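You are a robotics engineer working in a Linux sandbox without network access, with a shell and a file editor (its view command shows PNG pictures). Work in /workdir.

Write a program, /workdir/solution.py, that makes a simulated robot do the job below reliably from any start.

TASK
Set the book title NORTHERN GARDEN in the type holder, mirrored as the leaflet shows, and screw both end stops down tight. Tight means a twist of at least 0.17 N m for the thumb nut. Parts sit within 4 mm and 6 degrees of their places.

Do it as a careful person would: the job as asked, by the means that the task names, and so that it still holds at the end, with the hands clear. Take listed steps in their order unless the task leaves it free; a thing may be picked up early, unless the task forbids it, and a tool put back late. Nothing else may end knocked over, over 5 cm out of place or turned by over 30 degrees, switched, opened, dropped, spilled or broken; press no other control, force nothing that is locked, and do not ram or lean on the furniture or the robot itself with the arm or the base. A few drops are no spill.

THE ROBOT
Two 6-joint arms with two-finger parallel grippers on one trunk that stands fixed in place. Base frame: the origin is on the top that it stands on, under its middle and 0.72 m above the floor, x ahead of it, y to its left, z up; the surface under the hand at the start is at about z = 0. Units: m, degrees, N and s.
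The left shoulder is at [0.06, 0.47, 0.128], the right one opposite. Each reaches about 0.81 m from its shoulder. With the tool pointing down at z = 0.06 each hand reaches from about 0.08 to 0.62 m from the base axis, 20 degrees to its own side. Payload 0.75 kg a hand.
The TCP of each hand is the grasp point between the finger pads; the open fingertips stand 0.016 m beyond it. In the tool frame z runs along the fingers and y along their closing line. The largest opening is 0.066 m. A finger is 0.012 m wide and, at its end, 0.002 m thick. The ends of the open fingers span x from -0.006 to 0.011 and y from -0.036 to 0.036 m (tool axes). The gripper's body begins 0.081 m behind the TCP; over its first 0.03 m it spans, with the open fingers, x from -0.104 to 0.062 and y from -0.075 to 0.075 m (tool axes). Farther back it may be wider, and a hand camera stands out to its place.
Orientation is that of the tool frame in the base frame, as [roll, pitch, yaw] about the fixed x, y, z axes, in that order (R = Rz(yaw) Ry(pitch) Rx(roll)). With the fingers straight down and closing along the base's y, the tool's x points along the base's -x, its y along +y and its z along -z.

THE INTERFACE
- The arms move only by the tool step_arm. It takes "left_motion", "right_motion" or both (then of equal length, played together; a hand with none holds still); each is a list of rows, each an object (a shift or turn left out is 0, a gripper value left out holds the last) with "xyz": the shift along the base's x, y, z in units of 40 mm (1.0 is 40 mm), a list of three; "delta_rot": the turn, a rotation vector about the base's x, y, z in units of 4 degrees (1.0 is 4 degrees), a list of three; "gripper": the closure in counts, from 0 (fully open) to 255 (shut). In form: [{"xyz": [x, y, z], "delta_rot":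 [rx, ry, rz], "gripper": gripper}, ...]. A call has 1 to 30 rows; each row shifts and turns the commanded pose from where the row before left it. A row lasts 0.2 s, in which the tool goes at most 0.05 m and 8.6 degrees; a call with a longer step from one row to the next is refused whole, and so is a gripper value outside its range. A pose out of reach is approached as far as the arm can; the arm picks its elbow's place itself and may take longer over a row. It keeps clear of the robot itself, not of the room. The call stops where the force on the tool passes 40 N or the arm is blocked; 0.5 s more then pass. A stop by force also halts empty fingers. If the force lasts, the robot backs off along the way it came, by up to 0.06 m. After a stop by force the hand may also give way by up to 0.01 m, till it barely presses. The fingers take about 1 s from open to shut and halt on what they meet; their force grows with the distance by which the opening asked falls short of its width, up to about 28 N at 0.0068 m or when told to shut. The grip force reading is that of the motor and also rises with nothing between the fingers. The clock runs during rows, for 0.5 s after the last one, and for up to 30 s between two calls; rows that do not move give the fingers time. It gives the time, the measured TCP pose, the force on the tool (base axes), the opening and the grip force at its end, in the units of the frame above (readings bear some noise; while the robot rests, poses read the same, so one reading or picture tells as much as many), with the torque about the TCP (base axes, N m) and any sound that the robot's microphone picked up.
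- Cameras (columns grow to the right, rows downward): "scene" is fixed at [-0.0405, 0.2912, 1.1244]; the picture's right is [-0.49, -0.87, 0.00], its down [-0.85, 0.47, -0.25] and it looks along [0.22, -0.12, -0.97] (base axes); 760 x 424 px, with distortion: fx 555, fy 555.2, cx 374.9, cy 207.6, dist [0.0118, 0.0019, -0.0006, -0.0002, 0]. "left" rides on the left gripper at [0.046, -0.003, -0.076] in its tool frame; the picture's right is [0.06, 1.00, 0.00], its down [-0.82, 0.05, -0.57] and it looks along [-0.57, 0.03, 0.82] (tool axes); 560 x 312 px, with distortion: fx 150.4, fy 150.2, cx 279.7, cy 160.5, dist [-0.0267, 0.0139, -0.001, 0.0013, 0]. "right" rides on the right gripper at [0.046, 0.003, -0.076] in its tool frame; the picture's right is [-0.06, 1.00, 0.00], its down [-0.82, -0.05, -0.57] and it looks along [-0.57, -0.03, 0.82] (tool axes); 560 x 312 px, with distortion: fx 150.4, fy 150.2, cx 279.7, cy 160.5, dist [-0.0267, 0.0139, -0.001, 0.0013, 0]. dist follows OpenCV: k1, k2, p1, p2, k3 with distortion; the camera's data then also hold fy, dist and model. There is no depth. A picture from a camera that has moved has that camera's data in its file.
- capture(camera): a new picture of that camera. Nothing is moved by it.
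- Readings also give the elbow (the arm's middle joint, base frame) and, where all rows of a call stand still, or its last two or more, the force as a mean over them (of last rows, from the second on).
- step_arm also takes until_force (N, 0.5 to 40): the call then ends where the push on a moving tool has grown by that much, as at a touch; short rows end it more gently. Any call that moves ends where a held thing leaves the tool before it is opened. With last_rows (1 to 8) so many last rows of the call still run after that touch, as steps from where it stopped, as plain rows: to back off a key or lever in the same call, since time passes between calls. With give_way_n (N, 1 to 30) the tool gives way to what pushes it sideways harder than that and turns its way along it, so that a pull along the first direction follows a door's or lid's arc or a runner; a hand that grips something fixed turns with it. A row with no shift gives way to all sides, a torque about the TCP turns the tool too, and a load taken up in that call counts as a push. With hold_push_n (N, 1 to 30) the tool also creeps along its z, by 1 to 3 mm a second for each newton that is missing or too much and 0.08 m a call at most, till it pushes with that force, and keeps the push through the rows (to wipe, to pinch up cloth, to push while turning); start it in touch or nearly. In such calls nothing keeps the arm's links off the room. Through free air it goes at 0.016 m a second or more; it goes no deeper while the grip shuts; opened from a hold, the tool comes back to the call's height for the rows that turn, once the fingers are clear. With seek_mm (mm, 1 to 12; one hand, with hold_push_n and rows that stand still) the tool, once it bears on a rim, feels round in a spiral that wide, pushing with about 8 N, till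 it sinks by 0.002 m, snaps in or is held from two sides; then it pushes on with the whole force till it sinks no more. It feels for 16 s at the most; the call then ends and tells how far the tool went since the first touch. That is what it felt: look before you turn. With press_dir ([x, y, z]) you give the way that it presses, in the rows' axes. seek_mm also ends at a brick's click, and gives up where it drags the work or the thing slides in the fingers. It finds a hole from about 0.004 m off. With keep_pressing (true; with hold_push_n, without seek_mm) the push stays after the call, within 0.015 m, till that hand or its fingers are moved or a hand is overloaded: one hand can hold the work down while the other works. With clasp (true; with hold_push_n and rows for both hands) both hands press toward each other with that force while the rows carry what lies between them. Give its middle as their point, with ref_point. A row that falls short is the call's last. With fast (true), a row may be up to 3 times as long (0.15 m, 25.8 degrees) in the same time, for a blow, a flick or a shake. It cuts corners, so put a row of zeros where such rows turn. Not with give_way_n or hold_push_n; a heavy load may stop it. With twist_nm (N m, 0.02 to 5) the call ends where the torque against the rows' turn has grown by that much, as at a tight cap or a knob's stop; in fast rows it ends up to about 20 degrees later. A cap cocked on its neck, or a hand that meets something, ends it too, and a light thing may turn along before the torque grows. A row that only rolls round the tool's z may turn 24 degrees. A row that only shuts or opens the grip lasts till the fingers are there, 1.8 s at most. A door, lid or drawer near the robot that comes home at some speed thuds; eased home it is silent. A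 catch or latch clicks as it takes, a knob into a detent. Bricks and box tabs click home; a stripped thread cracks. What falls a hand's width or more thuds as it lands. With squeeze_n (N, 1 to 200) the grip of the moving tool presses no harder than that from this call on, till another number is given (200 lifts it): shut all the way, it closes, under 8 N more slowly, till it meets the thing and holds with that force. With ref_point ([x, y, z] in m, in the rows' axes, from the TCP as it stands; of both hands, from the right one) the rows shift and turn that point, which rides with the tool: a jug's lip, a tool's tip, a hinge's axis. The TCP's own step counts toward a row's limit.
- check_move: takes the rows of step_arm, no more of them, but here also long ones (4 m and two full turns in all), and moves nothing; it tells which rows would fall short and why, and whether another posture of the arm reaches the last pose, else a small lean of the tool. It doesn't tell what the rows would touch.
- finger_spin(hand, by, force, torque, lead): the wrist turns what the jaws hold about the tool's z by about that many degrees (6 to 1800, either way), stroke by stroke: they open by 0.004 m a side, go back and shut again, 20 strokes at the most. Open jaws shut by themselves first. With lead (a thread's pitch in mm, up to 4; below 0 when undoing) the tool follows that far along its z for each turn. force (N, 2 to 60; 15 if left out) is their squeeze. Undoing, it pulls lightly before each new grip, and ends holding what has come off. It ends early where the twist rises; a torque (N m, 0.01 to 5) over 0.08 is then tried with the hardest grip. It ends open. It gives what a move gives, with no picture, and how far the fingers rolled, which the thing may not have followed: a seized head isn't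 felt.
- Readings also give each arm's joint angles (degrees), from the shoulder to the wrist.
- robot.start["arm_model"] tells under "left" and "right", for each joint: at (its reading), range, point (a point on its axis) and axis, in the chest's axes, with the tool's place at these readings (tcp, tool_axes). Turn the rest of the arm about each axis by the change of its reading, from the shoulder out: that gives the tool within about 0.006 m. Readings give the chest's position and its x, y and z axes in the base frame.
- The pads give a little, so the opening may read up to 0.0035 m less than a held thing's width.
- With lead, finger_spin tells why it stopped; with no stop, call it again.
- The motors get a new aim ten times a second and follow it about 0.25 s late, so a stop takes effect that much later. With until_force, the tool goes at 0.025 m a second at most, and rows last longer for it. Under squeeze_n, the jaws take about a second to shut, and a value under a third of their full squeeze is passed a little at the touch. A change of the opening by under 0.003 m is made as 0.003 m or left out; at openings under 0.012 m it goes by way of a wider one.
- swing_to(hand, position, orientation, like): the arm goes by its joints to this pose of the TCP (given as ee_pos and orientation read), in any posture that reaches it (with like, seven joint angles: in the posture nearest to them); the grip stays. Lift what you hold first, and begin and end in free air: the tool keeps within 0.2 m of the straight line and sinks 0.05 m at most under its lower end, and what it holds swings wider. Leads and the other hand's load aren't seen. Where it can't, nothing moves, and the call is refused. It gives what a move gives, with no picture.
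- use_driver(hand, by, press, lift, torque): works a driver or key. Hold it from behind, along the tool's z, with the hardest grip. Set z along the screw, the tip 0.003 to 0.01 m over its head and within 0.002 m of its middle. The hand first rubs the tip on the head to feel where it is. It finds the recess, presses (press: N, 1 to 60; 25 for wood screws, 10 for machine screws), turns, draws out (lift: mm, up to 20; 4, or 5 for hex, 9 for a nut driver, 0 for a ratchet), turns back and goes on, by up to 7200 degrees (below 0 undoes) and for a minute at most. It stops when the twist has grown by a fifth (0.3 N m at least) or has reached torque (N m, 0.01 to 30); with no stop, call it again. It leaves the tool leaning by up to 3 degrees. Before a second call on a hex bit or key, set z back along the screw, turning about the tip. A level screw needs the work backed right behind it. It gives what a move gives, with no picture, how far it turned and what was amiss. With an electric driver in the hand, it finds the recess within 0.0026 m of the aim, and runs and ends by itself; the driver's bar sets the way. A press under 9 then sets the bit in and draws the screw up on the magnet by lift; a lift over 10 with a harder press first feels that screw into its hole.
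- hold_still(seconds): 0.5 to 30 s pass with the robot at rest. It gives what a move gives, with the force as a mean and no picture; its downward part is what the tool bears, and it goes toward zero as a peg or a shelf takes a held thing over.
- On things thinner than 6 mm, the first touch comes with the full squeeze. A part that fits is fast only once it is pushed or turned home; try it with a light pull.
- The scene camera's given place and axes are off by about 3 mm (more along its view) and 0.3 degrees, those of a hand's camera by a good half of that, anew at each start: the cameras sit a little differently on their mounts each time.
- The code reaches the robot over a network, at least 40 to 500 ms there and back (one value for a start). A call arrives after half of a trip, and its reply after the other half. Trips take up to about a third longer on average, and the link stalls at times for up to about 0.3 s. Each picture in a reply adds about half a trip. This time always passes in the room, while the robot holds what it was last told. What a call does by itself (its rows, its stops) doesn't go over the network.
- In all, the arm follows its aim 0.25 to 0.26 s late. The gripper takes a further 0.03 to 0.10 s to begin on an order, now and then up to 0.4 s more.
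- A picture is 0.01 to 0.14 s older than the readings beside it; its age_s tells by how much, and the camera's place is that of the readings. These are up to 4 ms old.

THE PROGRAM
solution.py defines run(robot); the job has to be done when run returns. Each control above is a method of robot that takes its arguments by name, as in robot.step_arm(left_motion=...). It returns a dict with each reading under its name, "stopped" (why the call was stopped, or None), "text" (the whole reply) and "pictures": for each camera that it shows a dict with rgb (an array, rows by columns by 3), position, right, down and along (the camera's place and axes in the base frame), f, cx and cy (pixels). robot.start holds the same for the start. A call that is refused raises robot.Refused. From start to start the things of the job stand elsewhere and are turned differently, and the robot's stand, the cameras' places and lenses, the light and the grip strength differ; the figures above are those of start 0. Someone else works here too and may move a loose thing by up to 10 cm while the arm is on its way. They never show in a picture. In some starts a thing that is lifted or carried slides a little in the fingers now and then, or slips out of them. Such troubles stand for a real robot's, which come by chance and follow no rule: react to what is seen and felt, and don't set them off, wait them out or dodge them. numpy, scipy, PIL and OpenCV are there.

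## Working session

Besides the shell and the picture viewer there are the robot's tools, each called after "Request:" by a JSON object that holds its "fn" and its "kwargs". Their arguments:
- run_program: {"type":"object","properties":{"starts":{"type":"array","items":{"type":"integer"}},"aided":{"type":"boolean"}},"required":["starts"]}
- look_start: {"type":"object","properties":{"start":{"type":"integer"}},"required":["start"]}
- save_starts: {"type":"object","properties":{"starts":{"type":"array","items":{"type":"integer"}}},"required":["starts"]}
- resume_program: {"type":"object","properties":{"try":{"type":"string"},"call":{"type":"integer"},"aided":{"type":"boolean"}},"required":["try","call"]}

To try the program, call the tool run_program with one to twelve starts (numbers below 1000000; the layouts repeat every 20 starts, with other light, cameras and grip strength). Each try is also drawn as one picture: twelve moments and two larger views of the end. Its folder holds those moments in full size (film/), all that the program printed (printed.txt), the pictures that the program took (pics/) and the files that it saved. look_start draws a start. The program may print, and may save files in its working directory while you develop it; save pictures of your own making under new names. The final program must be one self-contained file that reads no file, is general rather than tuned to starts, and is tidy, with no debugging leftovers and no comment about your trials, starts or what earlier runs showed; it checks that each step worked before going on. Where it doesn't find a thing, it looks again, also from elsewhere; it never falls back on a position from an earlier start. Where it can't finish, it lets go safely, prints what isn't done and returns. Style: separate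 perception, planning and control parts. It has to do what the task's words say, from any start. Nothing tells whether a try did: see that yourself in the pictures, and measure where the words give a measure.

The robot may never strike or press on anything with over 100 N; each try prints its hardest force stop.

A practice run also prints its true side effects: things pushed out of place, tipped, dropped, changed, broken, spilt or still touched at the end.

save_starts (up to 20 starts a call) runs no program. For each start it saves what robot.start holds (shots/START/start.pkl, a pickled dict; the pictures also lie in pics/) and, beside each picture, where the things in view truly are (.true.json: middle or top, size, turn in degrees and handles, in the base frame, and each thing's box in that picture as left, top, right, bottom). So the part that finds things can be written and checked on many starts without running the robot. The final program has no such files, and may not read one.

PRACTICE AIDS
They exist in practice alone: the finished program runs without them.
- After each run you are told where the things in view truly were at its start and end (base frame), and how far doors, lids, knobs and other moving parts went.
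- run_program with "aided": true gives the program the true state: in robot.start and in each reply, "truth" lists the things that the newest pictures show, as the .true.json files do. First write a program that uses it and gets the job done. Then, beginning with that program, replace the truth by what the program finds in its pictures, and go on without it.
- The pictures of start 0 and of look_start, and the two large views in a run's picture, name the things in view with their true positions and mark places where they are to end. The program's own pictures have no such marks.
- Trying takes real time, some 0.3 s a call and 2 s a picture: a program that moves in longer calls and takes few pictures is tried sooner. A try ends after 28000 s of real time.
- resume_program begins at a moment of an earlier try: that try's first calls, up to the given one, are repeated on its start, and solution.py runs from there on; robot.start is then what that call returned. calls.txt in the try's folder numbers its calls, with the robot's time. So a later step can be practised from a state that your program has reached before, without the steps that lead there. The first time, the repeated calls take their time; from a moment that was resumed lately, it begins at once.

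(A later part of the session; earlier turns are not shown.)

```bash
cd /workdir && ls && ls src && wc -l src/* && cat src/a_geom.py src/c_shapes.py
```

```text
ba0.py
cal1.pkl
cal1.py
cal2.py
cal3.pkl
cal3.py
cal4.py
calib.py
calib2.py
calib3.py
devlib.py
dv.py
ed.py
fing.py
geo.py
gly0.py
glyboot.py
kin.py
mont.py
pics
runs
shots
solution.py
src
start0
tl.py
tp.py
tq.py
v
a_geom.py
b_glyphs.py
c_shapes.py
d_view.py
e_world.py
  135 src/a_geom.py
   34 src/b_glyphs.py
  151 src/c_shapes.py
  307 src/d_view.py
  294 src/e_world.py
  921 total
"""Sets the title NORTHERN GARDEN in the type holder and screws both end stops down.

Lengths are in mm and poses are 4 x 4 matrices. The file has four parts: geometry,
perception, planning and control.
"""
import itertools

import cv2
import numpy as np
from scipy.spatial.transform import Rotation

# ============================================================================ geometry

DEG = np.pi / 180
SIDES = ("left", "right")


def frame(x=0.0, y=0.0, z=0.0, yaw=0.0):
    """A pose that stands upright at a place, turned by yaw (radians)."""
    c, s = np.cos(yaw), np.sin(yaw)
    return np.array([[c, -s, 0, x], [s, c, 0, y], [0, 0, 1, z], [0, 0, 0, 1.0]])


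def step(six):
    """The pose given by a shift and a rotation vector."""
    pose = np.eye(4)
    pose[:3, :3] = cv2.Rodrigues(np.array(six[3:], float))[0]
    pose[:3, 3] = six[:3]
    return pose


def inverse(pose):
    back = np.eye(4)
    back[:3, :3] = pose[:3, :3].T
    back[:3, 3] = -pose[:3, :3].T @ pose[:3, 3]
    return back


def apply(pose, points):
    return np.asarray(points, float) @ pose[:3, :3].T + pose[:3, 3]


def difference(goal, pose):
    """Shift and rotation vector, in base axes, that lead from pose to goal."""
    turn = Rotation.from_matrix(goal[:3, :3] @ pose[:3, :3].T).as_rotvec()
    return np.r_[goal[:3, 3] - pose[:3, 3], turn]


def moved(pose, six):
    """The pose after a shift and a turn about its own origin, both in base axes."""
    result = step(six)
    result[:3, :3] = result[:3, :3] @ pose[:3, :3]
    result[:3, 3] += pose[:3, 3]
    return result


def raised(pose, height):
    return frame(z=height) @ pose


def heading(pose):
    return np.arctan2(pose[1, 0], pose[0, 0])


def wrap(angle, period=2 * np.pi):
    return (angle + period / 2) % period - period / 2


def skew(v):
    return np.array([[0, -v[2], v[1]], [v[2], 0, -v[0]], [-v[1], v[0], 0]])


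def adjoint(pose):
    """Maps a small motion in the pose's own axes to the same motion about the base origin."""
    result = np.zeros((6, 6))
    result[:3, :3] = result[3:, 3:] = pose[:3, :3]
    result[:3, 3:] = skew(pose[:3, 3]) @ pose[:3, :3]
    return result


DOWN = np.diag([-1.0, 1.0, -1.0, 1.0])


def pointing_down(x, y, z, yaw=0.0):
    return frame(x, y, z, yaw) @ DOWN


def read_pose(reply, side):
    pose = np.eye(4)
    pose[:3, :3] = Rotation.from_euler("xyz", reply[side + "_orientation"], degrees=True).as_matrix()
    pose[:3, 3] = 1000 * np.array(reply[side + "_ee_pos"])
    return pose


class Chain:
    """The kinematics of one arm as its motors read them."""

    USED = [0, 1, 3, 4, 5, 6]

    def __init__(self, start, side):
        model = start["arm_model"][side]
        chest = np.array(start["chest position"])
        self.rest = np.radians(model["at"])[self.USED]
        self.range = np.radians(model["range"])[self.USED]
        axes = np.array(model["axis"])[self.USED]
        self.axes = axes / np.linalg.norm(axes, axis=1)[:, None]
        self.points = 1000 * (np.array(model["point"])[self.USED] + chest)
        self.tool = np.eye(4)
        self.tool[:3, :3] = Rotation.from_matrix(np.array(model["tool_axes"]).T).as_matrix()
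        self.tool[:3, 3] = 1000 * (model["tcp"] + chest)
        self.shoulder = self.points[1]

    def forward(self, joints):
        """The tool's pose, and its motion about the base origin for each joint."""
        pose, motions = np.eye(4), np.empty((6, 6))
        for j in range(6):
            axis, point = pose[:3, :3] @ self.axes[j], apply(pose, self.points[j])
            motions[:3, j], motions[3:, j] = skew(point) @ axis, axis
            turn = step(np.r_[0, 0, 0, axis * (joints[j] - self.rest[j])])
            turn[:3, 3] = point - turn[:3, :3] @ point
            pose = turn @ pose
        return pose @ self.tool, motions

    def solve(self, goal, joints, forward=None):
        """Joint angles near the given ones that reach the goal, or None."""
        joints = np.array(joints, float)
        for _ in range(40):
            pose, motions = (forward or self.forward)(joints)
            error = difference(goal, pose)
            if np.abs(error * [1, 1, 1, 200, 200, 200]).max() < 0.005:
                return joints
            change = np.linalg.solve(adjoint(frame(*-pose[:3, 3])) @ motions, error)
            joints += change * min(1.0, 0.4 / np.abs(change).max())
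            joints[2] = max(joints[2], 0.5 * DEG)
        return None

TRAY = 8.0            # height of the surface that the parts stand on
SORT_LENGTH = 21.0    # a sort's size across its row
LETTER_HEIGHT, SPACER_HEIGHT = 23.0, 20.0
SPACER, SPACER_WIDTH = " ", 16.3

# The holder, from the middle of its foot; its rows run along y.
BASE_TOP, ROW_FLOOR, ROW_RIM = 8.6, 23.2, 31.9
ROW_OFFSET, ROW_WIDTH, ROW_END = 20.35, 22.4, 68.85
STUD_OFFSET, STUD_TOP = 113.0, 30.0
BASE_X, BASE_Y, BLOCK_X, BLOCK_Y = 48.6, 134.5, 43.0, 77.1
DOT_X, DOT_Y, DOT_PITCH, DOT_RADIUS = -43.3, 101.3, 13.1, 4.05

# An end stop, from the foot of its hole; its nose points along -y.
STOP_WIDTH, STOP_PLATE, STOP_HEIGHT = 20.4, 9.0, 31.2
STOP_TAIL, STOP_BACK, STOP_FRONT, STOP_NOSE, NOSE_FOOT = 12.0, 27.2, 35.0, 43.9, 15.3
STOP_HOLE = 3.4
NUT_RADIUS, NUT_HEIGHT, NUT_HOLE = 12.45, 12.1, 2.85
FINGER_TIP, PAD_MIDDLE = 16.0, 3.4


class Shape:
    """Edges by which a thing is found in pictures, and boxes that hide what lies behind it.

    A polarity of 1 says that the left side of an edge, seen from above, is the brighter.
    The first `telling` points decide whether the thing is there; the others only help.
    """

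    def __init__(self, name, height, spacing, weight=25.0):
        self.name, self.height, self.spacing, self.weight = name, height, spacing, weight
        self.points, self.tangents = np.zeros((0, 3)), np.zeros((0, 3))
        self.polarity, self.boxes = np.zeros(0, int), np.zeros((0, 2, 3))
        self.telling = None

    def path(self, corners, polarity=0):
        corners = np.array(corners, float)
        legs = np.diff(corners, axis=0)
        ends = np.r_[0, np.cumsum(np.linalg.norm(legs, axis=1))]
        count = max(2, int(round(ends[-1] / self.spacing)))
        along = (np.arange(count) + 0.5) * ends[-1] / count
        leg = np.searchsorted(ends, along) - 1
        direction = legs[leg] / np.diff(ends)[leg, None]
        self.points = np.r_[self.points, corners[leg] + direction * (along - ends[leg])[:, None]]
        self.tangents = np.r_[self.tangents, direction * ends[-1] / count]
        self.polarity = np.r_[self.polarity, np.full(count, polarity)]

    def loop(self, corners, z, polarity=0):
        self.path([(x, y, z) for x, y in list(corners) + [corners[0]]], polarity)

    def circle(self, x, y, z, radius, polarity=0):
        turns = np.arange(48) * np.pi / 24
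        self.loop(np.c_[x + radius * np.cos(turns), y + radius * np.sin(turns)], z, polarity)

    def box(self, one, other, edges=""):
        """A box with its top ("t"), bottom ("b") and vertical ("v") edges as asked."""
        low, high = np.minimum(one, other).astype(float), np.maximum(one, other).astype(float)
        self.boxes = np.r_[self.boxes, [[low, high]]]
        corners = [(low[0], low[1]), (high[0], low[1]), (high[0], high[1]), (low[0], high[1])]
        for a, b in zip(corners, corners[1:] + corners[:1]):
            for letter, start, end in (("t", (*a, high[2]), (*b, high[2])), ("b", (*a, low[2]), (*b, low[2])),
                                       ("v", (*a, low[2]), (*a, high[2]))):
                if letter in edges:
                    self.path([start, end])

    @property
    def corners(self):
        return np.array([c for box in self.boxes for c in itertools.product(*box.T)])


def letter_shape(name):
    width, outline = GLYPHS[name]
    shape = Shape(name, LETTER_HEIGHT, 1.1)
    shape.width = width
    shape.loops = [np.array(part.split(), float).reshape(-1, 2) / 10 for part in outline.split("|")]
    for loop in shape.loops:
        shape.loop(loop, LETTER_HEIGHT, polarity=1)
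    shape.telling, shape.spacing = len(shape.points), 2.5
    shape.box((-SORT_LENGTH / 2, -width / 2, 0), (SORT_LENGTH / 2, width / 2, LETTER_HEIGHT - 1), "bv")
    return shape


def spacer_shape():
    shape = Shape(SPACER, SPACER_HEIGHT, 1.5)
    shape.width = SPACER_WIDTH
    shape.box((-SORT_LENGTH / 2, -SPACER_WIDTH / 2, 0), (SORT_LENGTH / 2, SPACER_WIDTH / 2, SPACER_HEIGHT), "t")
    shape.telling, shape.spacing = len(shape.points), 2.5
    shape.box(*shape.boxes[0], "bv")
    shape.face = [(x, y, SPACER_HEIGHT) for x in (-7, 0, 7) for y in (-5, 0, 5)]
    return shape


def nut_shape():
    shape = Shape("nut", NUT_HEIGHT, 1.3)
    shape.circle(0, 0, NUT_HEIGHT, NUT_RADIUS, polarity=1)
    shape.circle(0, 0, NUT_HEIGHT, NUT_HOLE, polarity=-1)
    for x, y in ((11.5, 4.8), (8.8, 8.8), (4.8, 11.5)):
        shape.box((-x, -y, 0), (x, y, NUT_HEIGHT - 0.5))
    shape.face = [(8 * np.cos(t), 8 * np.sin(t), NUT_HEIGHT) for t in np.arange(9) * 0.7]
    return shape


def stop_shape():
    shape = Shape("stop", STOP_HEIGHT, 1.8, weight=40.0)
    half = STOP_WIDTH / 2
    profile = [(STOP_TAIL, 0), (STOP_TAIL, STOP_PLATE), (-STOP_BACK, STOP_PLATE), (-STOP_BACK, STOP_HEIGHT),
               (-STOP_NOSE, STOP_HEIGHT), (-STOP_NOSE, NOSE_FOOT), (-STOP_FRONT, NOSE_FOOT), (-STOP_FRONT, 0)]
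    for x in (-half, half):
        shape.path([(x, y, z) for y, z in profile + profile[:1]])
    for y, z in profile:
        shape.path([(-half, y, z), (half, y, z)])
    shape.circle(0, 0, STOP_PLATE, STOP_HOLE, polarity=-1)
    shape.box((-half, STOP_TAIL, 0), (half, -STOP_FRONT, STOP_PLATE))
    shape.box((-half, -STOP_BACK, 0), (half, -STOP_FRONT, STOP_HEIGHT))
    shape.box((-half, -STOP_BACK, NOSE_FOOT), (half, -STOP_NOSE, STOP_HEIGHT))
    shape.face = ([(x, y, STOP_HEIGHT) for x in (-6, 6) for y in (-31, -40)]
                  + [(x, y, STOP_PLATE) for x in (-7, 7) for y in (7, -8, -18)])
    return shape


def holder_shape():
    shape = Shape("holder", ROW_RIM, 3.0, weight=120.0)
    inner, outer = ROW_OFFSET - ROW_WIDTH / 2, ROW_OFFSET + ROW_WIDTH / 2
    shape.box((-BASE_X, -BASE_Y, 0), (BASE_X, BASE_Y, BASE_TOP), "t")
    shape.box((-BLOCK_X, -BLOCK_Y, BASE_TOP), (BLOCK_X, BLOCK_Y, ROW_FLOOR), "bv")
    shape.box((-inner, -BLOCK_Y, ROW_FLOOR), (inner, BLOCK_Y, ROW_RIM))
    rim = []
    for s in (1, -1):
        shape.box((s * outer, -BLOCK_Y, ROW_FLOOR), (s * BLOCK_X, BLOCK_Y, ROW_RIM))
        shape.box((s * inner, -s * ROW_END, ROW_FLOOR), (s * outer, -s * BLOCK_Y, ROW_RIM))
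        row = [(s * outer, s * BLOCK_Y), (s * outer, -s * ROW_END), (s * inner, -s * ROW_END), (s * inner, s * BLOCK_Y)]
        rim += [(s * BLOCK_X, -s * BLOCK_Y), (s * BLOCK_X, s * BLOCK_Y)] + row
        shape.loop(row, ROW_FLOOR)
    shape.loop(rim, ROW_RIM)
    shape.spacing = 1.5
    for s in (1, -1):
        shape.circle(DOT_X, DOT_Y + s * DOT_PITCH / 2, BASE_TOP, DOT_RADIUS)
    return shape


def finger_shape(sign):
    """The outline of a fingertip in the tool frame, with the jaws shut."""
    shape = Shape("finger", 0.0, 1.3)
    outline = [(11.4, 9.3, -1.0), (8.4, 0.6, FINGER_TIP), (8.4, 0.1, FINGER_TIP), (-1.5, 0.1, FINGER_TIP), (-13.8, 3.45, -18.0)]
    shape.path(np.array(outline) * [1, sign, 1], polarity=-sign)
    shape.hull = np.array(outline + [(20, 31, -44), (29, 30, -48), (-30, 7, -55), (-30, 30, -55), (25, 7, -65),
                                     (25, 30, -65)]) * [1, sign, 1]
    return shape


LETTERS = {name: letter_shape(name) for name in GLYPHS}
SHAPES = {shape.name: shape for shape in [*LETTERS.values(), spacer_shape(), nut_shape(), stop_shape(), holder_shape()]}
```

```bash
cd /workdir && cat src/d_view.py src/e_world.py
```

```text
class View:
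    """One picture of a hand's camera, and what can be measured in it."""

    BINS = 16

    def __init__(self, picture):
        self.focal = np.array([picture["f"], picture.get("fy", picture["f"])])
        self.centre = np.array([picture["cx"], picture["cy"]])
        self.distortion = np.array(picture.get("dist", np.zeros(5)), float)
        self.rgb = picture["rgb"]
        self.size = np.array(self.rgb.shape[1::-1])
        self.image = cv2.GaussianBlur(255 * (self.rgb.astype(np.float32) / 255) ** 0.7, (0, 0), 0.6)
        self.blocked = np.zeros(self.rgb.shape[:2], np.uint8)
        self.blocked[int(0.72 * self.size[1]):] = 1
        across, down = (cv2.Sobel(self.image, cv2.CV_32F, *d, scale=0.125) for d in ((1, 0), (0, 1)))
        slopes = [np.cos(a) * across + np.sin(a) * down for a in np.arange(self.BINS // 2) * 2 * np.pi / self.BINS]
        rising = [s.sum(axis=2) / 3 ** 0.5 for s in slopes]
        rising += [-r for r in rising]
        plain = [np.linalg.norm(s, axis=2) for s in slopes] * 2
        strength = np.maximum(np.array(plain + rising, np.float32), 0)
        self.response = strength / (strength + 12)

    @staticmethod
    def given_pose(picture):
        pose = np.eye(4)
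        axes = np.array([picture["right"], picture["down"], picture["along"]]).T
        pose[:3, :3], pose[:3, 3] = Rotation.from_matrix(axes).as_matrix(), 1000 * np.array(picture["position"])
        return pose

    def project(self, points):
        """Pixels of points that are given in the camera's frame."""
        k1, k2, p1, p2, k3 = self.distortion
        depth = np.maximum(points[..., 2], 1.0)
        x, y = np.clip(points[..., 0] / depth, -4, 4), np.clip(points[..., 1] / depth, -4, 4)
        r2 = x * x + y * y
        scale = 1 + r2 * (k1 + r2 * (k2 + r2 * k3))
        bent = np.stack([x * scale + 2 * p1 * x * y + p2 * (r2 + 2 * x * x),
                         y * scale + p1 * (r2 + 2 * y * y) + 2 * p2 * x * y], axis=-1)
        return self.centre + self.focal * bent

    def motion(self, relative, points):
        """How the pixels of a thing's points move with small motions in the thing's frame."""
        seen = apply(relative, points)
        pixels = self.project(seen)
        shifts = np.stack([(self.project(seen + 0.01 * relative[:3, k]) - pixels) / 0.01 for k in range(3)], axis=2)
        return pixels, np.concatenate([shifts, np.cross(points[:, None, :], shifts)], axis=2)

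    def block(self, points):
        hull = cv2.convexHull(np.clip(self.project(points), -3000, 3000).astype(np.int32))
        cv2.fillConvexPoly(self.blocked, hull, 1)
        cv2.polylines(self.blocked, [hull], True, 1, 5)

    def inside(self, pixels, margin=4):
        return ((pixels > margin) & (pixels < self.size - 1 - margin)).all(axis=-1)

    def clear(self, pixels):
        column, row = (np.clip(pixels[..., k], 0, self.size[k] - 1).astype(int) for k in (0, 1))
        return self.inside(pixels) & (self.blocked[row, column] == 0)

    def sample(self, pixels, image=None):
        pixels = pixels.astype(np.float32)
        return cv2.remap(self.image if image is None else image, pixels[..., 0], pixels[..., 1], cv2.INTER_CUBIC,
                         borderMode=cv2.BORDER_REPLICATE)

    def edge_score(self, pixels, normals, polarity, weights):
        """The mean strength of edges at sets of pixels (sets x points x 2)."""
        angle = np.arctan2(normals[:, 1], normals[:, 0]) + np.pi * (polarity > 0)
        channel = np.round(angle * self.BINS / (2 * np.pi)).astype(int) % self.BINS + self.BINS * (polarity != 0)
        column, row = (np.clip(pixels[..., k] + 0.5, 0, self.size[k] - 1).astype(int) for k in (0, 1))
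        return self.response[channel, row, column] @ (weights / weights.sum())

    def find_edges(self, pixels, normals, polarity, reach):
        """The likeliest edge on each normal within reach: where it is, and how clear."""
        offsets = np.arange(-reach - 1, reach + 1.01, 0.5)
        line = pixels[:, None] + offsets[None, :, None] * normals[:, None]
        side = 0.8 * normals[:, None, ::-1] * [1, -1]
        profile = (self.sample(line - side) + self.sample(line) + self.sample(line + side)) / 3
        slope = profile[:, 2:] - profile[:, :-2]
        strength = np.where(polarity[:, None] == 0, np.linalg.norm(slope, axis=2),
                            -polarity[:, None] * slope.sum(axis=2) / 3 ** 0.5)
        before, at, after = strength[:, :-2], strength[:, 1:-1], strength[:, 2:]
        merit = np.where((at >= before) & (at > after), np.minimum(at, 30), 0) * np.exp(-(offsets[2:-2] / reach) ** 2)
        rows, best = np.arange(len(pixels)), merit.argmax(axis=1)
        before, at, after = before[rows, best], at[rows, best], after[rows, best]
        offset = offsets[2:-2][best] + np.clip(0.25 * (before - after) / np.minimum(before - 2 * at + after, -1e-6), -0.5, 0.5)
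        return pixels + offset[:, None] * normals, np.clip((at - 2.5) / 7, 0, 1) * (merit.max(axis=1) > 0)


def hidden(eye, points, boxes):
    """Which points lie behind or within any of the boxes."""
    rays = (points - eye)[:, None, :]
    rays = np.where(np.abs(rays) < 1e-9, 1e-9, rays)
    one, other = (boxes[:, 0] + 0.02 - eye) / rays, (boxes[:, 1] - 0.02 - eye) / rays
    enter, leave = np.minimum(one, other).max(axis=2), np.maximum(one, other).min(axis=2)
    return ((np.minimum(leave, 1) - np.maximum(enter, 0)) * np.linalg.norm(rays, axis=2) > 0.4).any(axis=1)


class Sighting:
    """The edges of one shape, matched in one picture. Poses are in the camera's frame."""

    def __init__(self, view, shape, relative, others=()):
        self.view, self.shape, self.relative, self.quality = view, shape, relative, 0.0
        seen = apply(relative, shape.points)
        pixels = view.project(seen)
        keep = np.flatnonzero((view.inside(pixels) if shape.name == "finger" else view.clear(pixels))
                              & (seen[:, 2] > 25) & (np.linalg.norm(seen, axis=1) < 420))
        for other, pose in [(shape, relative), *others]:
            if len(keep) and len(other.boxes):
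                back = inverse(pose)
                keep = keep[~hidden(back[:3, 3], apply(back, seen[keep]), other.boxes)]
        self.points, self.tangents, self.polarity = shape.points[keep], shape.tangents[keep], shape.polarity[keep]
        self.weights = np.minimum(np.linalg.norm(view.project(apply(relative, self.points + self.tangents))
                                                 - pixels[keep], axis=1) / 1.5, 1.5)
        self.telling = keep < (shape.telling or len(shape.points))
        self.share = self.telling.sum() / (shape.telling or len(shape.points))
        self.grain = np.linalg.norm(relative[:3, 3]) ** 2 / max(relative[2, 3], 1.0) / view.focal[0]
        self.usable = self.weights @ self.telling > 12

    def layout(self):
        pixels, motion = self.view.motion(self.relative, self.points)
        along = np.einsum("nij,nj->ni", motion[:, :, :3], self.tangents)
        along /= np.linalg.norm(along, axis=1)[:, None] + 1e-9
        return pixels, along[:, ::-1] * [-1, 1], motion

    def search(self, spread):
        """Moves to the best place along the three motions that are least certain in the picture."""
        few = slice(None, None, len(self.points) // 160 + 1)
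        pixels, normals, motion = (part[few] for part in self.layout())
        values, vectors = np.linalg.eigh(spread)
        root = vectors * np.sqrt(np.maximum(values, 0))
        _, sizes, turns = np.linalg.svd((motion @ root).reshape(-1, 6) / np.sqrt(len(pixels)), full_matrices=False)
        grids = []
        for size, most in zip(sizes[:3], (16, 16, 6)):
            count = int(min(most, np.ceil(3 * size / 0.9)))
            grids.append(np.linspace(-3, 3, 2 * count + 1) if size > 0.2 else np.zeros(1))
        trials = np.array(np.meshgrid(*grids)).reshape(3, -1).T
        changes = trials @ (root @ turns[:3].T).T
        shifted = pixels + (changes @ motion.reshape(-1, 6).T).reshape(len(trials), -1, 2).astype(np.float32)
        scores = self.view.edge_score(shifted, normals, self.polarity[few], self.weights[few] + 1e-6)
        best = np.argmax(scores * (1 - 0.012 * (trials ** 2).sum(axis=1)))
        self.relative = self.relative @ step(changes[best])
        return scores[best]

    def refine(self, spread, reaches=(3.0, 2.0, 1.5, 1.5)):
        total = np.zeros(6)
        for reach in reaches:
            pixels, self.normals, _ = self.layout()
            self.found, clarity = self.view.find_edges(pixels, self.normals, self.polarity, reach)
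            for _ in range(2):
                misses = self.misses(self.relative)[0]
                self.trust = self.weights * clarity / (1 + (3 * misses / reach) ** 2) ** 2
                self.trust /= 0.2 ** 2 * (1 + self.trust.sum() / self.shape.weight)
                stiffness, pull, _ = self.equations(self.relative)
                change = np.linalg.solve(np.eye(6) + spread @ stiffness, spread @ (pull + stiffness @ total)) - total
                self.relative, total = self.relative @ step(change), total + change
        self.fits = clarity * np.exp(-(self.misses(self.relative)[0] / 0.8) ** 2)
        self.quality = np.average(self.fits, weights=self.weights * self.telling)
        self.cost = self.equations(self.relative)[2]
        return self

    def misses(self, relative):
        pixels, motion = self.view.motion(relative, self.points)
        return ((pixels - self.found) * self.normals).sum(axis=1), np.einsum("ni,nij->nj", self.normals, motion)

    def equations(self, relative):
        misses, slopes = self.misses(relative)
        return slopes.T @ (slopes * self.trust[:, None]), -slopes.T @ (self.trust * misses), self.trust @ misses ** 2


def spreads(*sigmas):
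    """A covariance from three lengths and three angles in degrees."""
    return np.diag((np.array(sigmas) * [1, 1, 1, DEG, DEG, DEG]) ** 2)


class GlyphReader:
    """Tells which letter a face shows, and how it is turned, by correlation."""

    HALF, TURNS, SHIFT = 13, 48, 4

    def __init__(self):
        self.kinds, faces, masks = [], [], []
        size = 2 * self.HALF + 1
        for shape in LETTERS.values():
            body = shape.boxes[0][:, :2] * 0.97
            outline = [np.array([body[0], (body[1, 0], body[0, 1]), body[1], (body[0, 0], body[1, 1])])]
            for yaw in np.arange(self.TURNS) * 2 * np.pi / self.TURNS:
                drawn = []
                for loops in (shape.loops, outline):
                    fine = np.zeros((size * 4, size * 4), np.float32)
                    turned = [(loop @ frame(yaw=yaw)[:2, :2].T + self.HALF + 0.375) * 64 for loop in loops]
                    cv2.fillPoly(fine, [np.round(t).astype(np.int32) for t in turned], 1.0, shift=4)
                    drawn.append(cv2.resize(fine, (size, size), interpolation=cv2.INTER_AREA))
                faces.append([cv2.GaussianBlur(drawn[0], (0, 0), blur).ravel() for blur in (0.7, 1.5)])
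                masks.append(drawn[1].ravel())
                self.kinds.append((shape.name, yaw))
        self.masks = np.array(masks) / np.sum(masks, axis=1)[:, None]
        faces = np.array(faces).transpose(1, 0, 2)
        faces -= (faces * self.masks).sum(axis=2, keepdims=True)
        self.faces = faces * self.masks / np.sqrt((faces ** 2 * self.masks).sum(axis=2, keepdims=True))

    def read(self, view, camera, place):
        """The letter near a place: its name, pose, correlation and lead over the next best."""
        offsets = np.arange(-self.HALF - self.SHIFT, self.HALF + self.SHIFT + 1.0)
        x, y = np.meshgrid(offsets, offsets)
        patch = view.sample(view.project(apply(inverse(camera), np.stack([x, y, 0 * x], axis=2) + place))).mean(axis=2)
        size = 2 * self.HALF + 1
        windows = np.lib.stride_tricks.sliding_window_view(patch, (size, size)).reshape(-1, size * size)
        contrast = np.sqrt(np.maximum(windows ** 2 @ self.masks.T - (windows @ self.masks.T) ** 2, 15.0 ** 2))
        scores = np.max([windows @ faces.T for faces in self.faces], axis=0) / contrast
        window, kind = np.unravel_index(scores.argmax(), scores.shape)
        ranks = np.sort(scores.max(axis=0).reshape(len(LETTERS), -1).max(axis=1))
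        row, column = np.array(divmod(window, 2 * self.SHIFT + 1)) - self.SHIFT
        name, yaw = self.kinds[kind]
        return name, frame(place[0] + column, place[1] + row, place[2] - LETTER_HEIGHT, yaw), ranks[-1], ranks[-1] - ranks[-2]


class Finder:
    """Proposes things that stand on the tray in one picture."""

    def __init__(self, view, camera, reader):
        self.view, self.camera, self.back, self.reader = view, camera, inverse(camera), reader

    def top_view(self, z, known=None):
        """The picture as a map of the plane at height z, one pixel to the mm."""
        eye = self.camera[:3, 3]
        offsets = np.arange(-1.0, 1.0, 1 / (1.15 * (eye[2] - z)))[:, None] * 1.15 * (eye[2] - z)
        x, y = np.broadcast_arrays(eye[0] + offsets.T, eye[1] + offsets)
        places = np.stack([x, y, np.full(x.shape, z)], axis=2)
        pixels = self.view.project(apply(self.back, places))
        valid = self.view.clear(pixels) & (np.hypot(offsets, offsets.T) < 1.15 * (eye[2] - z))
        if known is not None:
            valid &= self.view.sample(pixels, known) == 0
        return places, self.view.sample(pixels), valid

    def holders(self):
        """Poses of the holder that would fit a pair of red dots."""
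        places, colours, valid = self.top_view(TRAY + BASE_TOP)
        redness = cv2.GaussianBlur(colours[..., 0] - colours[..., 1:].max(axis=2), (0, 0), 1.5)
        redness -= cv2.morphologyEx(redness, cv2.MORPH_OPEN, np.ones((15, 15)))
        valid &= colours[..., 0] > 1.25 * colours[..., 1:].max(axis=2)
        dots = places[(redness == cv2.dilate(redness, np.ones((9, 9)))) & (redness > 20) & valid][:30]
        for one, other in itertools.permutations(dots, 2):
            if abs(np.linalg.norm(one - other) - DOT_PITCH) < 3:
                pose = frame(*(one + other)[:2] / 2, TRAY, np.arctan2(*(one - other)[1::-1]) - np.pi / 2)
                yield pose @ frame(-DOT_X, -DOT_Y)

    def parts(self, known):
        """Shapes and poses of small parts, outside the known area of the picture."""
        places, colours, valid = self.top_view(TRAY + 19, known)
        if valid.sum() < 500:
            return
        greenness = colours[..., 1] - np.maximum(colours[..., 0], colours[..., 2])
        oddness = cv2.GaussianBlur(colours.max(axis=2) - 2 * greenness, (0, 0), 4)
        oddness -= cv2.morphologyEx(oddness, cv2.MORPH_OPEN, cv2.getStructuringElement(cv2.MORPH_ELLIPSE, (37, 37)))
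        peaks = (oddness == cv2.dilate(oddness, np.ones((19, 19)))) & (oddness > 20) & valid
        eye = self.camera[:3, 3]
        for _, row, column in sorted(zip(-oddness[peaks], *np.nonzero(peaks)))[:40]:
            ray = places[row, column] - eye
            red, _, blue = colours[max(row - 3, 0):row + 4, max(column - 3, 0):column + 4].mean(axis=(0, 1))
< truncated lines 262-310 >
...:
    """A part with its pose in its parent: the room (None), the holder or a hand."""

    def __init__(self, shape):
        self.shape, self.name = shape, shape.name
        self.parent, self.anchor, self.slot = None, np.eye(4), None
        self.seen, self.missed, self.sharpest = 0, 0, np.inf


class Hand:
    """What is known of one arm: its readings, and where its errors sit in the filter."""

    # Joint offsets, sag of shoulder and elbow, the foot's place, a drift, the camera's mount.
    ERRORS = np.r_[[2.0 * DEG] * 6, [1.0 * DEG] * 2, [3.0] * 3, [0.5] * 3, [0.15 * DEG] * 3, [2.0] * 3, [0.2 * DEG] * 3]
    DRIFT, MOUNT = slice(11, 17), slice(17, 23)

    def __init__(self, start, side, first):
        self.side, self.chain = side, Chain(start, side)
        self.slot = slice(first, first + len(self.ERRORS))
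        self.mount = inverse(read_pose(start, side)) @ View.given_pose(start["pictures"][side])
        self.fingers = [Thing(finger_shape(sign)) for sign in (1, -1)]
        self.last_look = None
        self.note(start)

    def note(self, reply):
        self.read = read_pose(reply, self.side)
        joints = np.radians(reply[self.side + "_joint angles"])[Chain.USED]
        exact = self.chain.solve(self.read, joints)
        self.joints = joints if exact is None else exact
        self.opening = 1000 * reply[self.side + "_grip_width"]
        self.force = np.array(reply[self.side + "_ft_force"])
        self.torque = np.array(reply[self.side + "_ft_torque"])


class World:
    """A Kalman filter over the arms' errors and the poses of all things seen so far."""

    def __init__(self, start):
        self.hands = {side: Hand(start, side, k * len(Hand.ERRORS)) for k, side in enumerate(SIDES)}
        self.state = np.zeros(2 * len(Hand.ERRORS))
        self.spread = np.diag(np.r_[Hand.ERRORS, Hand.ERRORS] ** 2)
        self.things, self.holder, self.reader = [], None, GlyphReader()

    # ------------------------------------------------------------------ poses

    def tool(self, hand, joints):
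        """Where the tool truly is at these read joints, and its motion for each joint."""
        errors = self.state[hand.slot]
        joints = joints + errors[:6]
        joints[1:3] += errors[6:8] * self.levers(hand, joints)
        pose, motions = hand.chain.forward(joints)
        shift = frame(*errors[8:11])
        return shift @ pose @ step(errors[Hand.DRIFT]), adjoint(shift) @ motions

    @staticmethod
    def levers(hand, joints):
        pose, motions = hand.chain.forward(joints)
        return (adjoint(frame(*-pose[:3, 3])) @ motions)[2, 1:3] / 400 + [1.0, 0.7]

    def located(self, item):
        """The pose of a hand or thing, and its motion about the origin for each state entry."""
        slopes = np.zeros((6, len(self.state)))
        if item is None:
            return np.eye(4), slopes
        if isinstance(item, Hand):
            pose, motions = self.tool(item, item.joints)
            slopes[:, item.slot][:, :17] = np.c_[motions, motions[:, 1:3] * self.levers(item, item.joints),
                                                 np.eye(6)[:, :3], adjoint(pose)]
            return pose, slopes
        pose, slopes = self.located(item.parent)
        return self.attached(pose @ item.anchor, slopes, item.slot)

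    def attached(self, pose, slopes, slot):
        if slot is not None:
            slopes = slopes.copy()
            slopes[:, slot] += adjoint(pose)
            pose = pose @ step(self.state[slot])
        return pose, slopes

    def camera(self, hand):
        pose, slopes = self.located(hand)
        first = hand.slot.start
        return self.attached(pose @ hand.mount, slopes, slice(first + Hand.MOUNT.start, first + Hand.MOUNT.stop))

    def pose(self, item, within=None):
        return inverse(self.located(within)[0]) @ self.located(item)[0]

    def relative(self, camera, thing):
        """A thing's pose in the camera's frame, and its motion in its own axes."""
        pose, slopes = self.located(thing)
        return inverse(camera[0]) @ pose, adjoint(inverse(pose)) @ (slopes - camera[1])

    # ------------------------------------------------------------------ bookkeeping

    def put(self, thing, parent, anchor, spread):
        """Enters a thing, or says anew where it is in its parent."""
        if thing.slot is None:
            thing.slot = slice(len(self.state), len(self.state) + 6)
            self.state, self.spread = np.pad(self.state, (0, 6)), np.pad(self.spread, (0, 6))
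        if thing not in self.things:
            self.things.append(thing)
        thing.parent, thing.anchor, thing.missed = parent, anchor, 0
        self.state[thing.slot] = self.spread[thing.slot, :] = self.spread[:, thing.slot] = 0
        self.spread[thing.slot, thing.slot] = spread
        return thing

    def loosen(self, thing, spread):
        self.spread[thing.slot, thing.slot] += spread

    def forget(self, thing):
        keep = np.r_[:thing.slot.start, thing.slot.stop:len(self.state)]
        self.state, self.spread = self.state[keep], self.spread[np.ix_(keep, keep)]
        self.things.remove(thing)
        for other in self.things:
            if other.slot.start > thing.slot.start:
                other.slot = slice(other.slot.start - 6, other.slot.stop - 6)
        thing.slot = None

    def loose(self, name=None):
        """The parts that stand on the tray."""
        return [t for t in self.things if t.parent is None and t is not self.holder and name in (None, t.name)]

    def held(self, hand):
        return next((t for t in self.things if t.parent is hand), None)

    def age(self, hand):
        """The arm's drift is renewed with the way it has come since it last looked."""
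        if hand.last_look is not None:
            way = difference(hand.read, hand.last_look)
            kept = np.exp(-(np.linalg.norm(way[:3]) + 100 * np.linalg.norm(way[3:]) + 3) / 150)
            entries = np.arange(hand.slot.start, hand.slot.stop)[Hand.DRIFT]
            self.state[entries] *= kept
            self.spread[entries, :] *= kept
            self.spread[:, entries] *= kept
            self.spread[entries, entries] += (1 - kept ** 2) * Hand.ERRORS[Hand.DRIFT] ** 2
        hand.last_look = hand.read

    # ------------------------------------------------------------------ looking

    def observe(self, hand, picture, discover=False):
        """Takes in a picture; gives the sightings of all things that were in view."""
        exact = hand.chain.solve(View.given_pose(picture) @ inverse(hand.mount), hand.joints)
        if exact is not None:
            hand.joints, hand.read = exact, hand.chain.forward(exact)[0]
        self.age(hand)
        view = self.view = View(picture)
        for finger, sign in zip(hand.fingers, (1, -1)):
            finger.parent, finger.anchor = hand, frame(y=sign * hand.opening / 2)
            view.block(apply(self.relative(self.camera(hand), finger)[0], finger.shape.hull))
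        for thing in self.things:
            if thing.parent is None:
                self.loosen(thing, spreads(0.03, 0.03, 0, 0, 0, 0.02))
        sightings = self.match(hand, view, self.things + ([] if self.held(hand) else hand.fingers))
        self.update(hand, {t: s for t, s in sightings.items() if self.good(s)})
        again = self.match(hand, view, [t for t in self.things if not self.good(sightings.get(t))], wide=True)
        self.update(hand, {t: s for t, s in again.items() if self.good(s)})
        sightings.update(again)
        for thing, sighting in sightings.items():
            if self.good(sighting):
                thing.seen, thing.missed = thing.seen + 1, 0
            elif sighting.share > 0.5 and sighting.grain < 1.8:
                thing.missed += 1
        for thing in self.loose():
            if thing.missed:
                self.forget(thing)
                discover = True
            elif thing.name in LETTERS and self.good(sightings.get(thing)):
                self.read_again(hand, thing, sightings[thing])
        if discover:
            sightings.update(self.discover(hand, view))
        return sightings

    @staticmethod
    def good(sighting):
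        if sighting is None:
            return False
        least = 0.7 if sighting.shape.name in LETTERS else {"holder": 0.42, "stop": 0.4}.get(sighting.shape.name, 0.6)
        return sighting.quality > least

    def match(self, hand, view, things, wide=False):
        camera = self.camera(hand)
        places = {t: self.relative(camera, t) for t in self.things + hand.fingers}
        sightings = {}
        for thing in things:
            relative, slopes = places[thing]
            near = [(t.shape, places[t][0]) for t in self.things if t is not thing and
                    (self.holder in (t, thing) or t.parent is hand or np.linalg.norm((places[t][0] - relative)[:3, 3]) < 75)]
            sighting = Sighting(view, thing.shape, relative, near)
            if not sighting.usable or (thing is not self.holder and sighting.share < 0.3):
                continue
            spread = slopes @ self.spread @ slopes.T + spreads(0.25, 0.25, 0.1, 0.1, 0.1, 0.2)
            if wide:
                spread += self.upset(thing)
            sighting.search(spread)
            sighting = Sighting(view, thing.shape, sighting.relative, [
                (shape, sighting.relative @ inverse(relative) @ pose) for shape, pose in near if not wide] or near)
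            if sighting.usable:
                sightings[thing] = sighting.refine(2 * spread)
        return sightings

    def upset(self, thing):
        """How far a thing may have shifted unnoticed."""
        if isinstance(thing.parent, Hand):
            return spreads(0.3, 2, 2, 6, 0.5, 0.5)
        if thing.parent is not None:
            return spreads(0.3, 1.5, 0, 0, 0, 1)
        return spreads(4, 4, 0, 0, 0, 2) if thing is self.holder else spreads(2.5, 2.5, 0, 0, 0, 5)

    def update(self, hand, sightings):
        """An iterated Kalman step; a thing that disagrees with the rest is taken to have shifted."""
        prior, doubted = self.state.copy(), set()
        while sightings:
            self.state = prior.copy()
            for _ in range(3):
                camera = self.camera(hand)
                stiffness, pull, strain = np.zeros_like(self.spread), np.zeros_like(prior), {}
                for thing, sighting in sightings.items():
                    relative, slopes = self.relative(camera, thing)
                    own_stiffness, own_pull, cost = sighting.equations(relative)
                    stiffness += slopes.T @ own_stiffness @ slopes
                    pull += slopes.T @ own_pull
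                    if thing.slot is not None and thing not in doubted:
                        own = self.spread[thing.slot, thing.slot] + spreads(*[0.15] * 6)
                        change = (self.state - prior)[thing.slot]
                        strain[thing] = cost - sighting.cost + change @ np.linalg.solve(own, change)
                posterior = np.linalg.solve(np.eye(len(prior)) + self.spread @ stiffness, self.spread)
                self.state = prior + posterior @ (pull + stiffness @ (self.state - prior))
            worst = max(strain, key=strain.get, default=None)
            if worst is None or strain[worst] < 60:
                self.spread = (posterior + posterior.T) / 2
                return
            doubted.add(worst)
            self.loosen(worst, self.upset(worst))

    def read_again(self, hand, thing, sighting):
        """Checks a letter's name whenever it is seen better than before."""
        if sighting.share > 0.9 and sighting.grain < 0.85 * thing.sharpest:
            thing.sharpest = sighting.grain
            place = apply(self.pose(thing), (0, 0, LETTER_HEIGHT))
            name, pose, score, _ = self.reader.read(sighting.view, self.camera(hand)[0], place)
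            turn = wrap(heading(pose) - heading(self.pose(thing)), np.pi if name in "HNO" else 2 * np.pi)
            if score > 0.8 and (name != thing.name or abs(turn) > 30 * DEG):
                thing.shape, thing.name = LETTERS[name], name
                self.put(thing, None, pose, spreads(1.5, 1.5, 0, 0, 0, 5))

    def discover(self, hand, view):
        camera = self.camera(hand)[0]
        finder, found = Finder(view, camera, self.reader), {}
        if self.holder is None or self.holder.missed:
            lever = adjoint(frame(DOT_X, DOT_Y))
            spread = lever @ spreads(2, 2, 2, 1, 1, 3.5) @ lever.T
            trials = [self.try_out(finder, SHAPES["holder"], pose, spread) for pose in finder.holders()]
            best = max((s for s in trials if s.quality > 0.5 and s.share > 0.25), key=lambda s: s.quality, default=None)
            if best is not None:
                self.holder = self.holder or Thing(SHAPES["holder"])
                found[self.enter(self.holder, camera @ best.relative)] = best
        known = np.zeros_like(view.blocked)
        for thing in self.things:
            corners = apply(inverse(camera) @ self.pose(thing), thing.shape.corners)
            if corners[:, 2].max() > 25:
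                cv2.fillConvexPoly(known, cv2.convexHull(np.clip(view.project(corners), -3000, 3000).astype(np.int32)), 1)
        trials = [self.try_out(finder, shape, pose, spreads(1, 1, 1, 1, 1, 3)) for shape, pose in finder.parts(known)]
        for sighting in sorted(trials, key=lambda s: -s.quality):
            shape, pose = sighting.shape, camera @ sighting.relative
            whole = sighting.share > (0.45 if shape.name == "stop" else 0.9)
            sure = sighting.quality > {"stop": 0.55, SPACER: 0.8}.get(shape.name, 0.72)
            if (sure and whole and (shape.name in LETTERS or finder.right_colour(shape, pose) > 0.75)
                    and finder.on_tray(pose) and not self.occupied(shape, pose)):
                found[self.enter(Thing(shape), pose)] = sighting
        self.update(hand, found)
        return found

    @staticmethod
    def try_out(finder, shape, pose, spread):
        sighting = Sighting(finder.view, shape, finder.back @ pose)
        for scale in (1.0, 0.3):
            if sighting.usable:
                sighting.search(spread * scale)
                sighting = Sighting(finder.view, shape, sighting.relative)
        return sighting.refine(spread) if sighting.usable else sighting

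    def enter(self, thing, pose):
        return self.put(thing, None, frame(*pose[:2, 3], TRAY, heading(pose)), spreads(30, 30, 0, 0, 0, 15))

    def occupied(self, shape, pose):
        middle = apply(pose, shape.corners.mean(axis=0))
        for thing in self.things:
            corners = thing.shape.corners
            place = apply(inverse(self.pose(thing)), middle)
            if not isinstance(thing.parent, Hand) and (np.abs(place - np.clip(place, corners.min(0), corners.max(0)))[:2] < 6).all():
                return True
        return False
```

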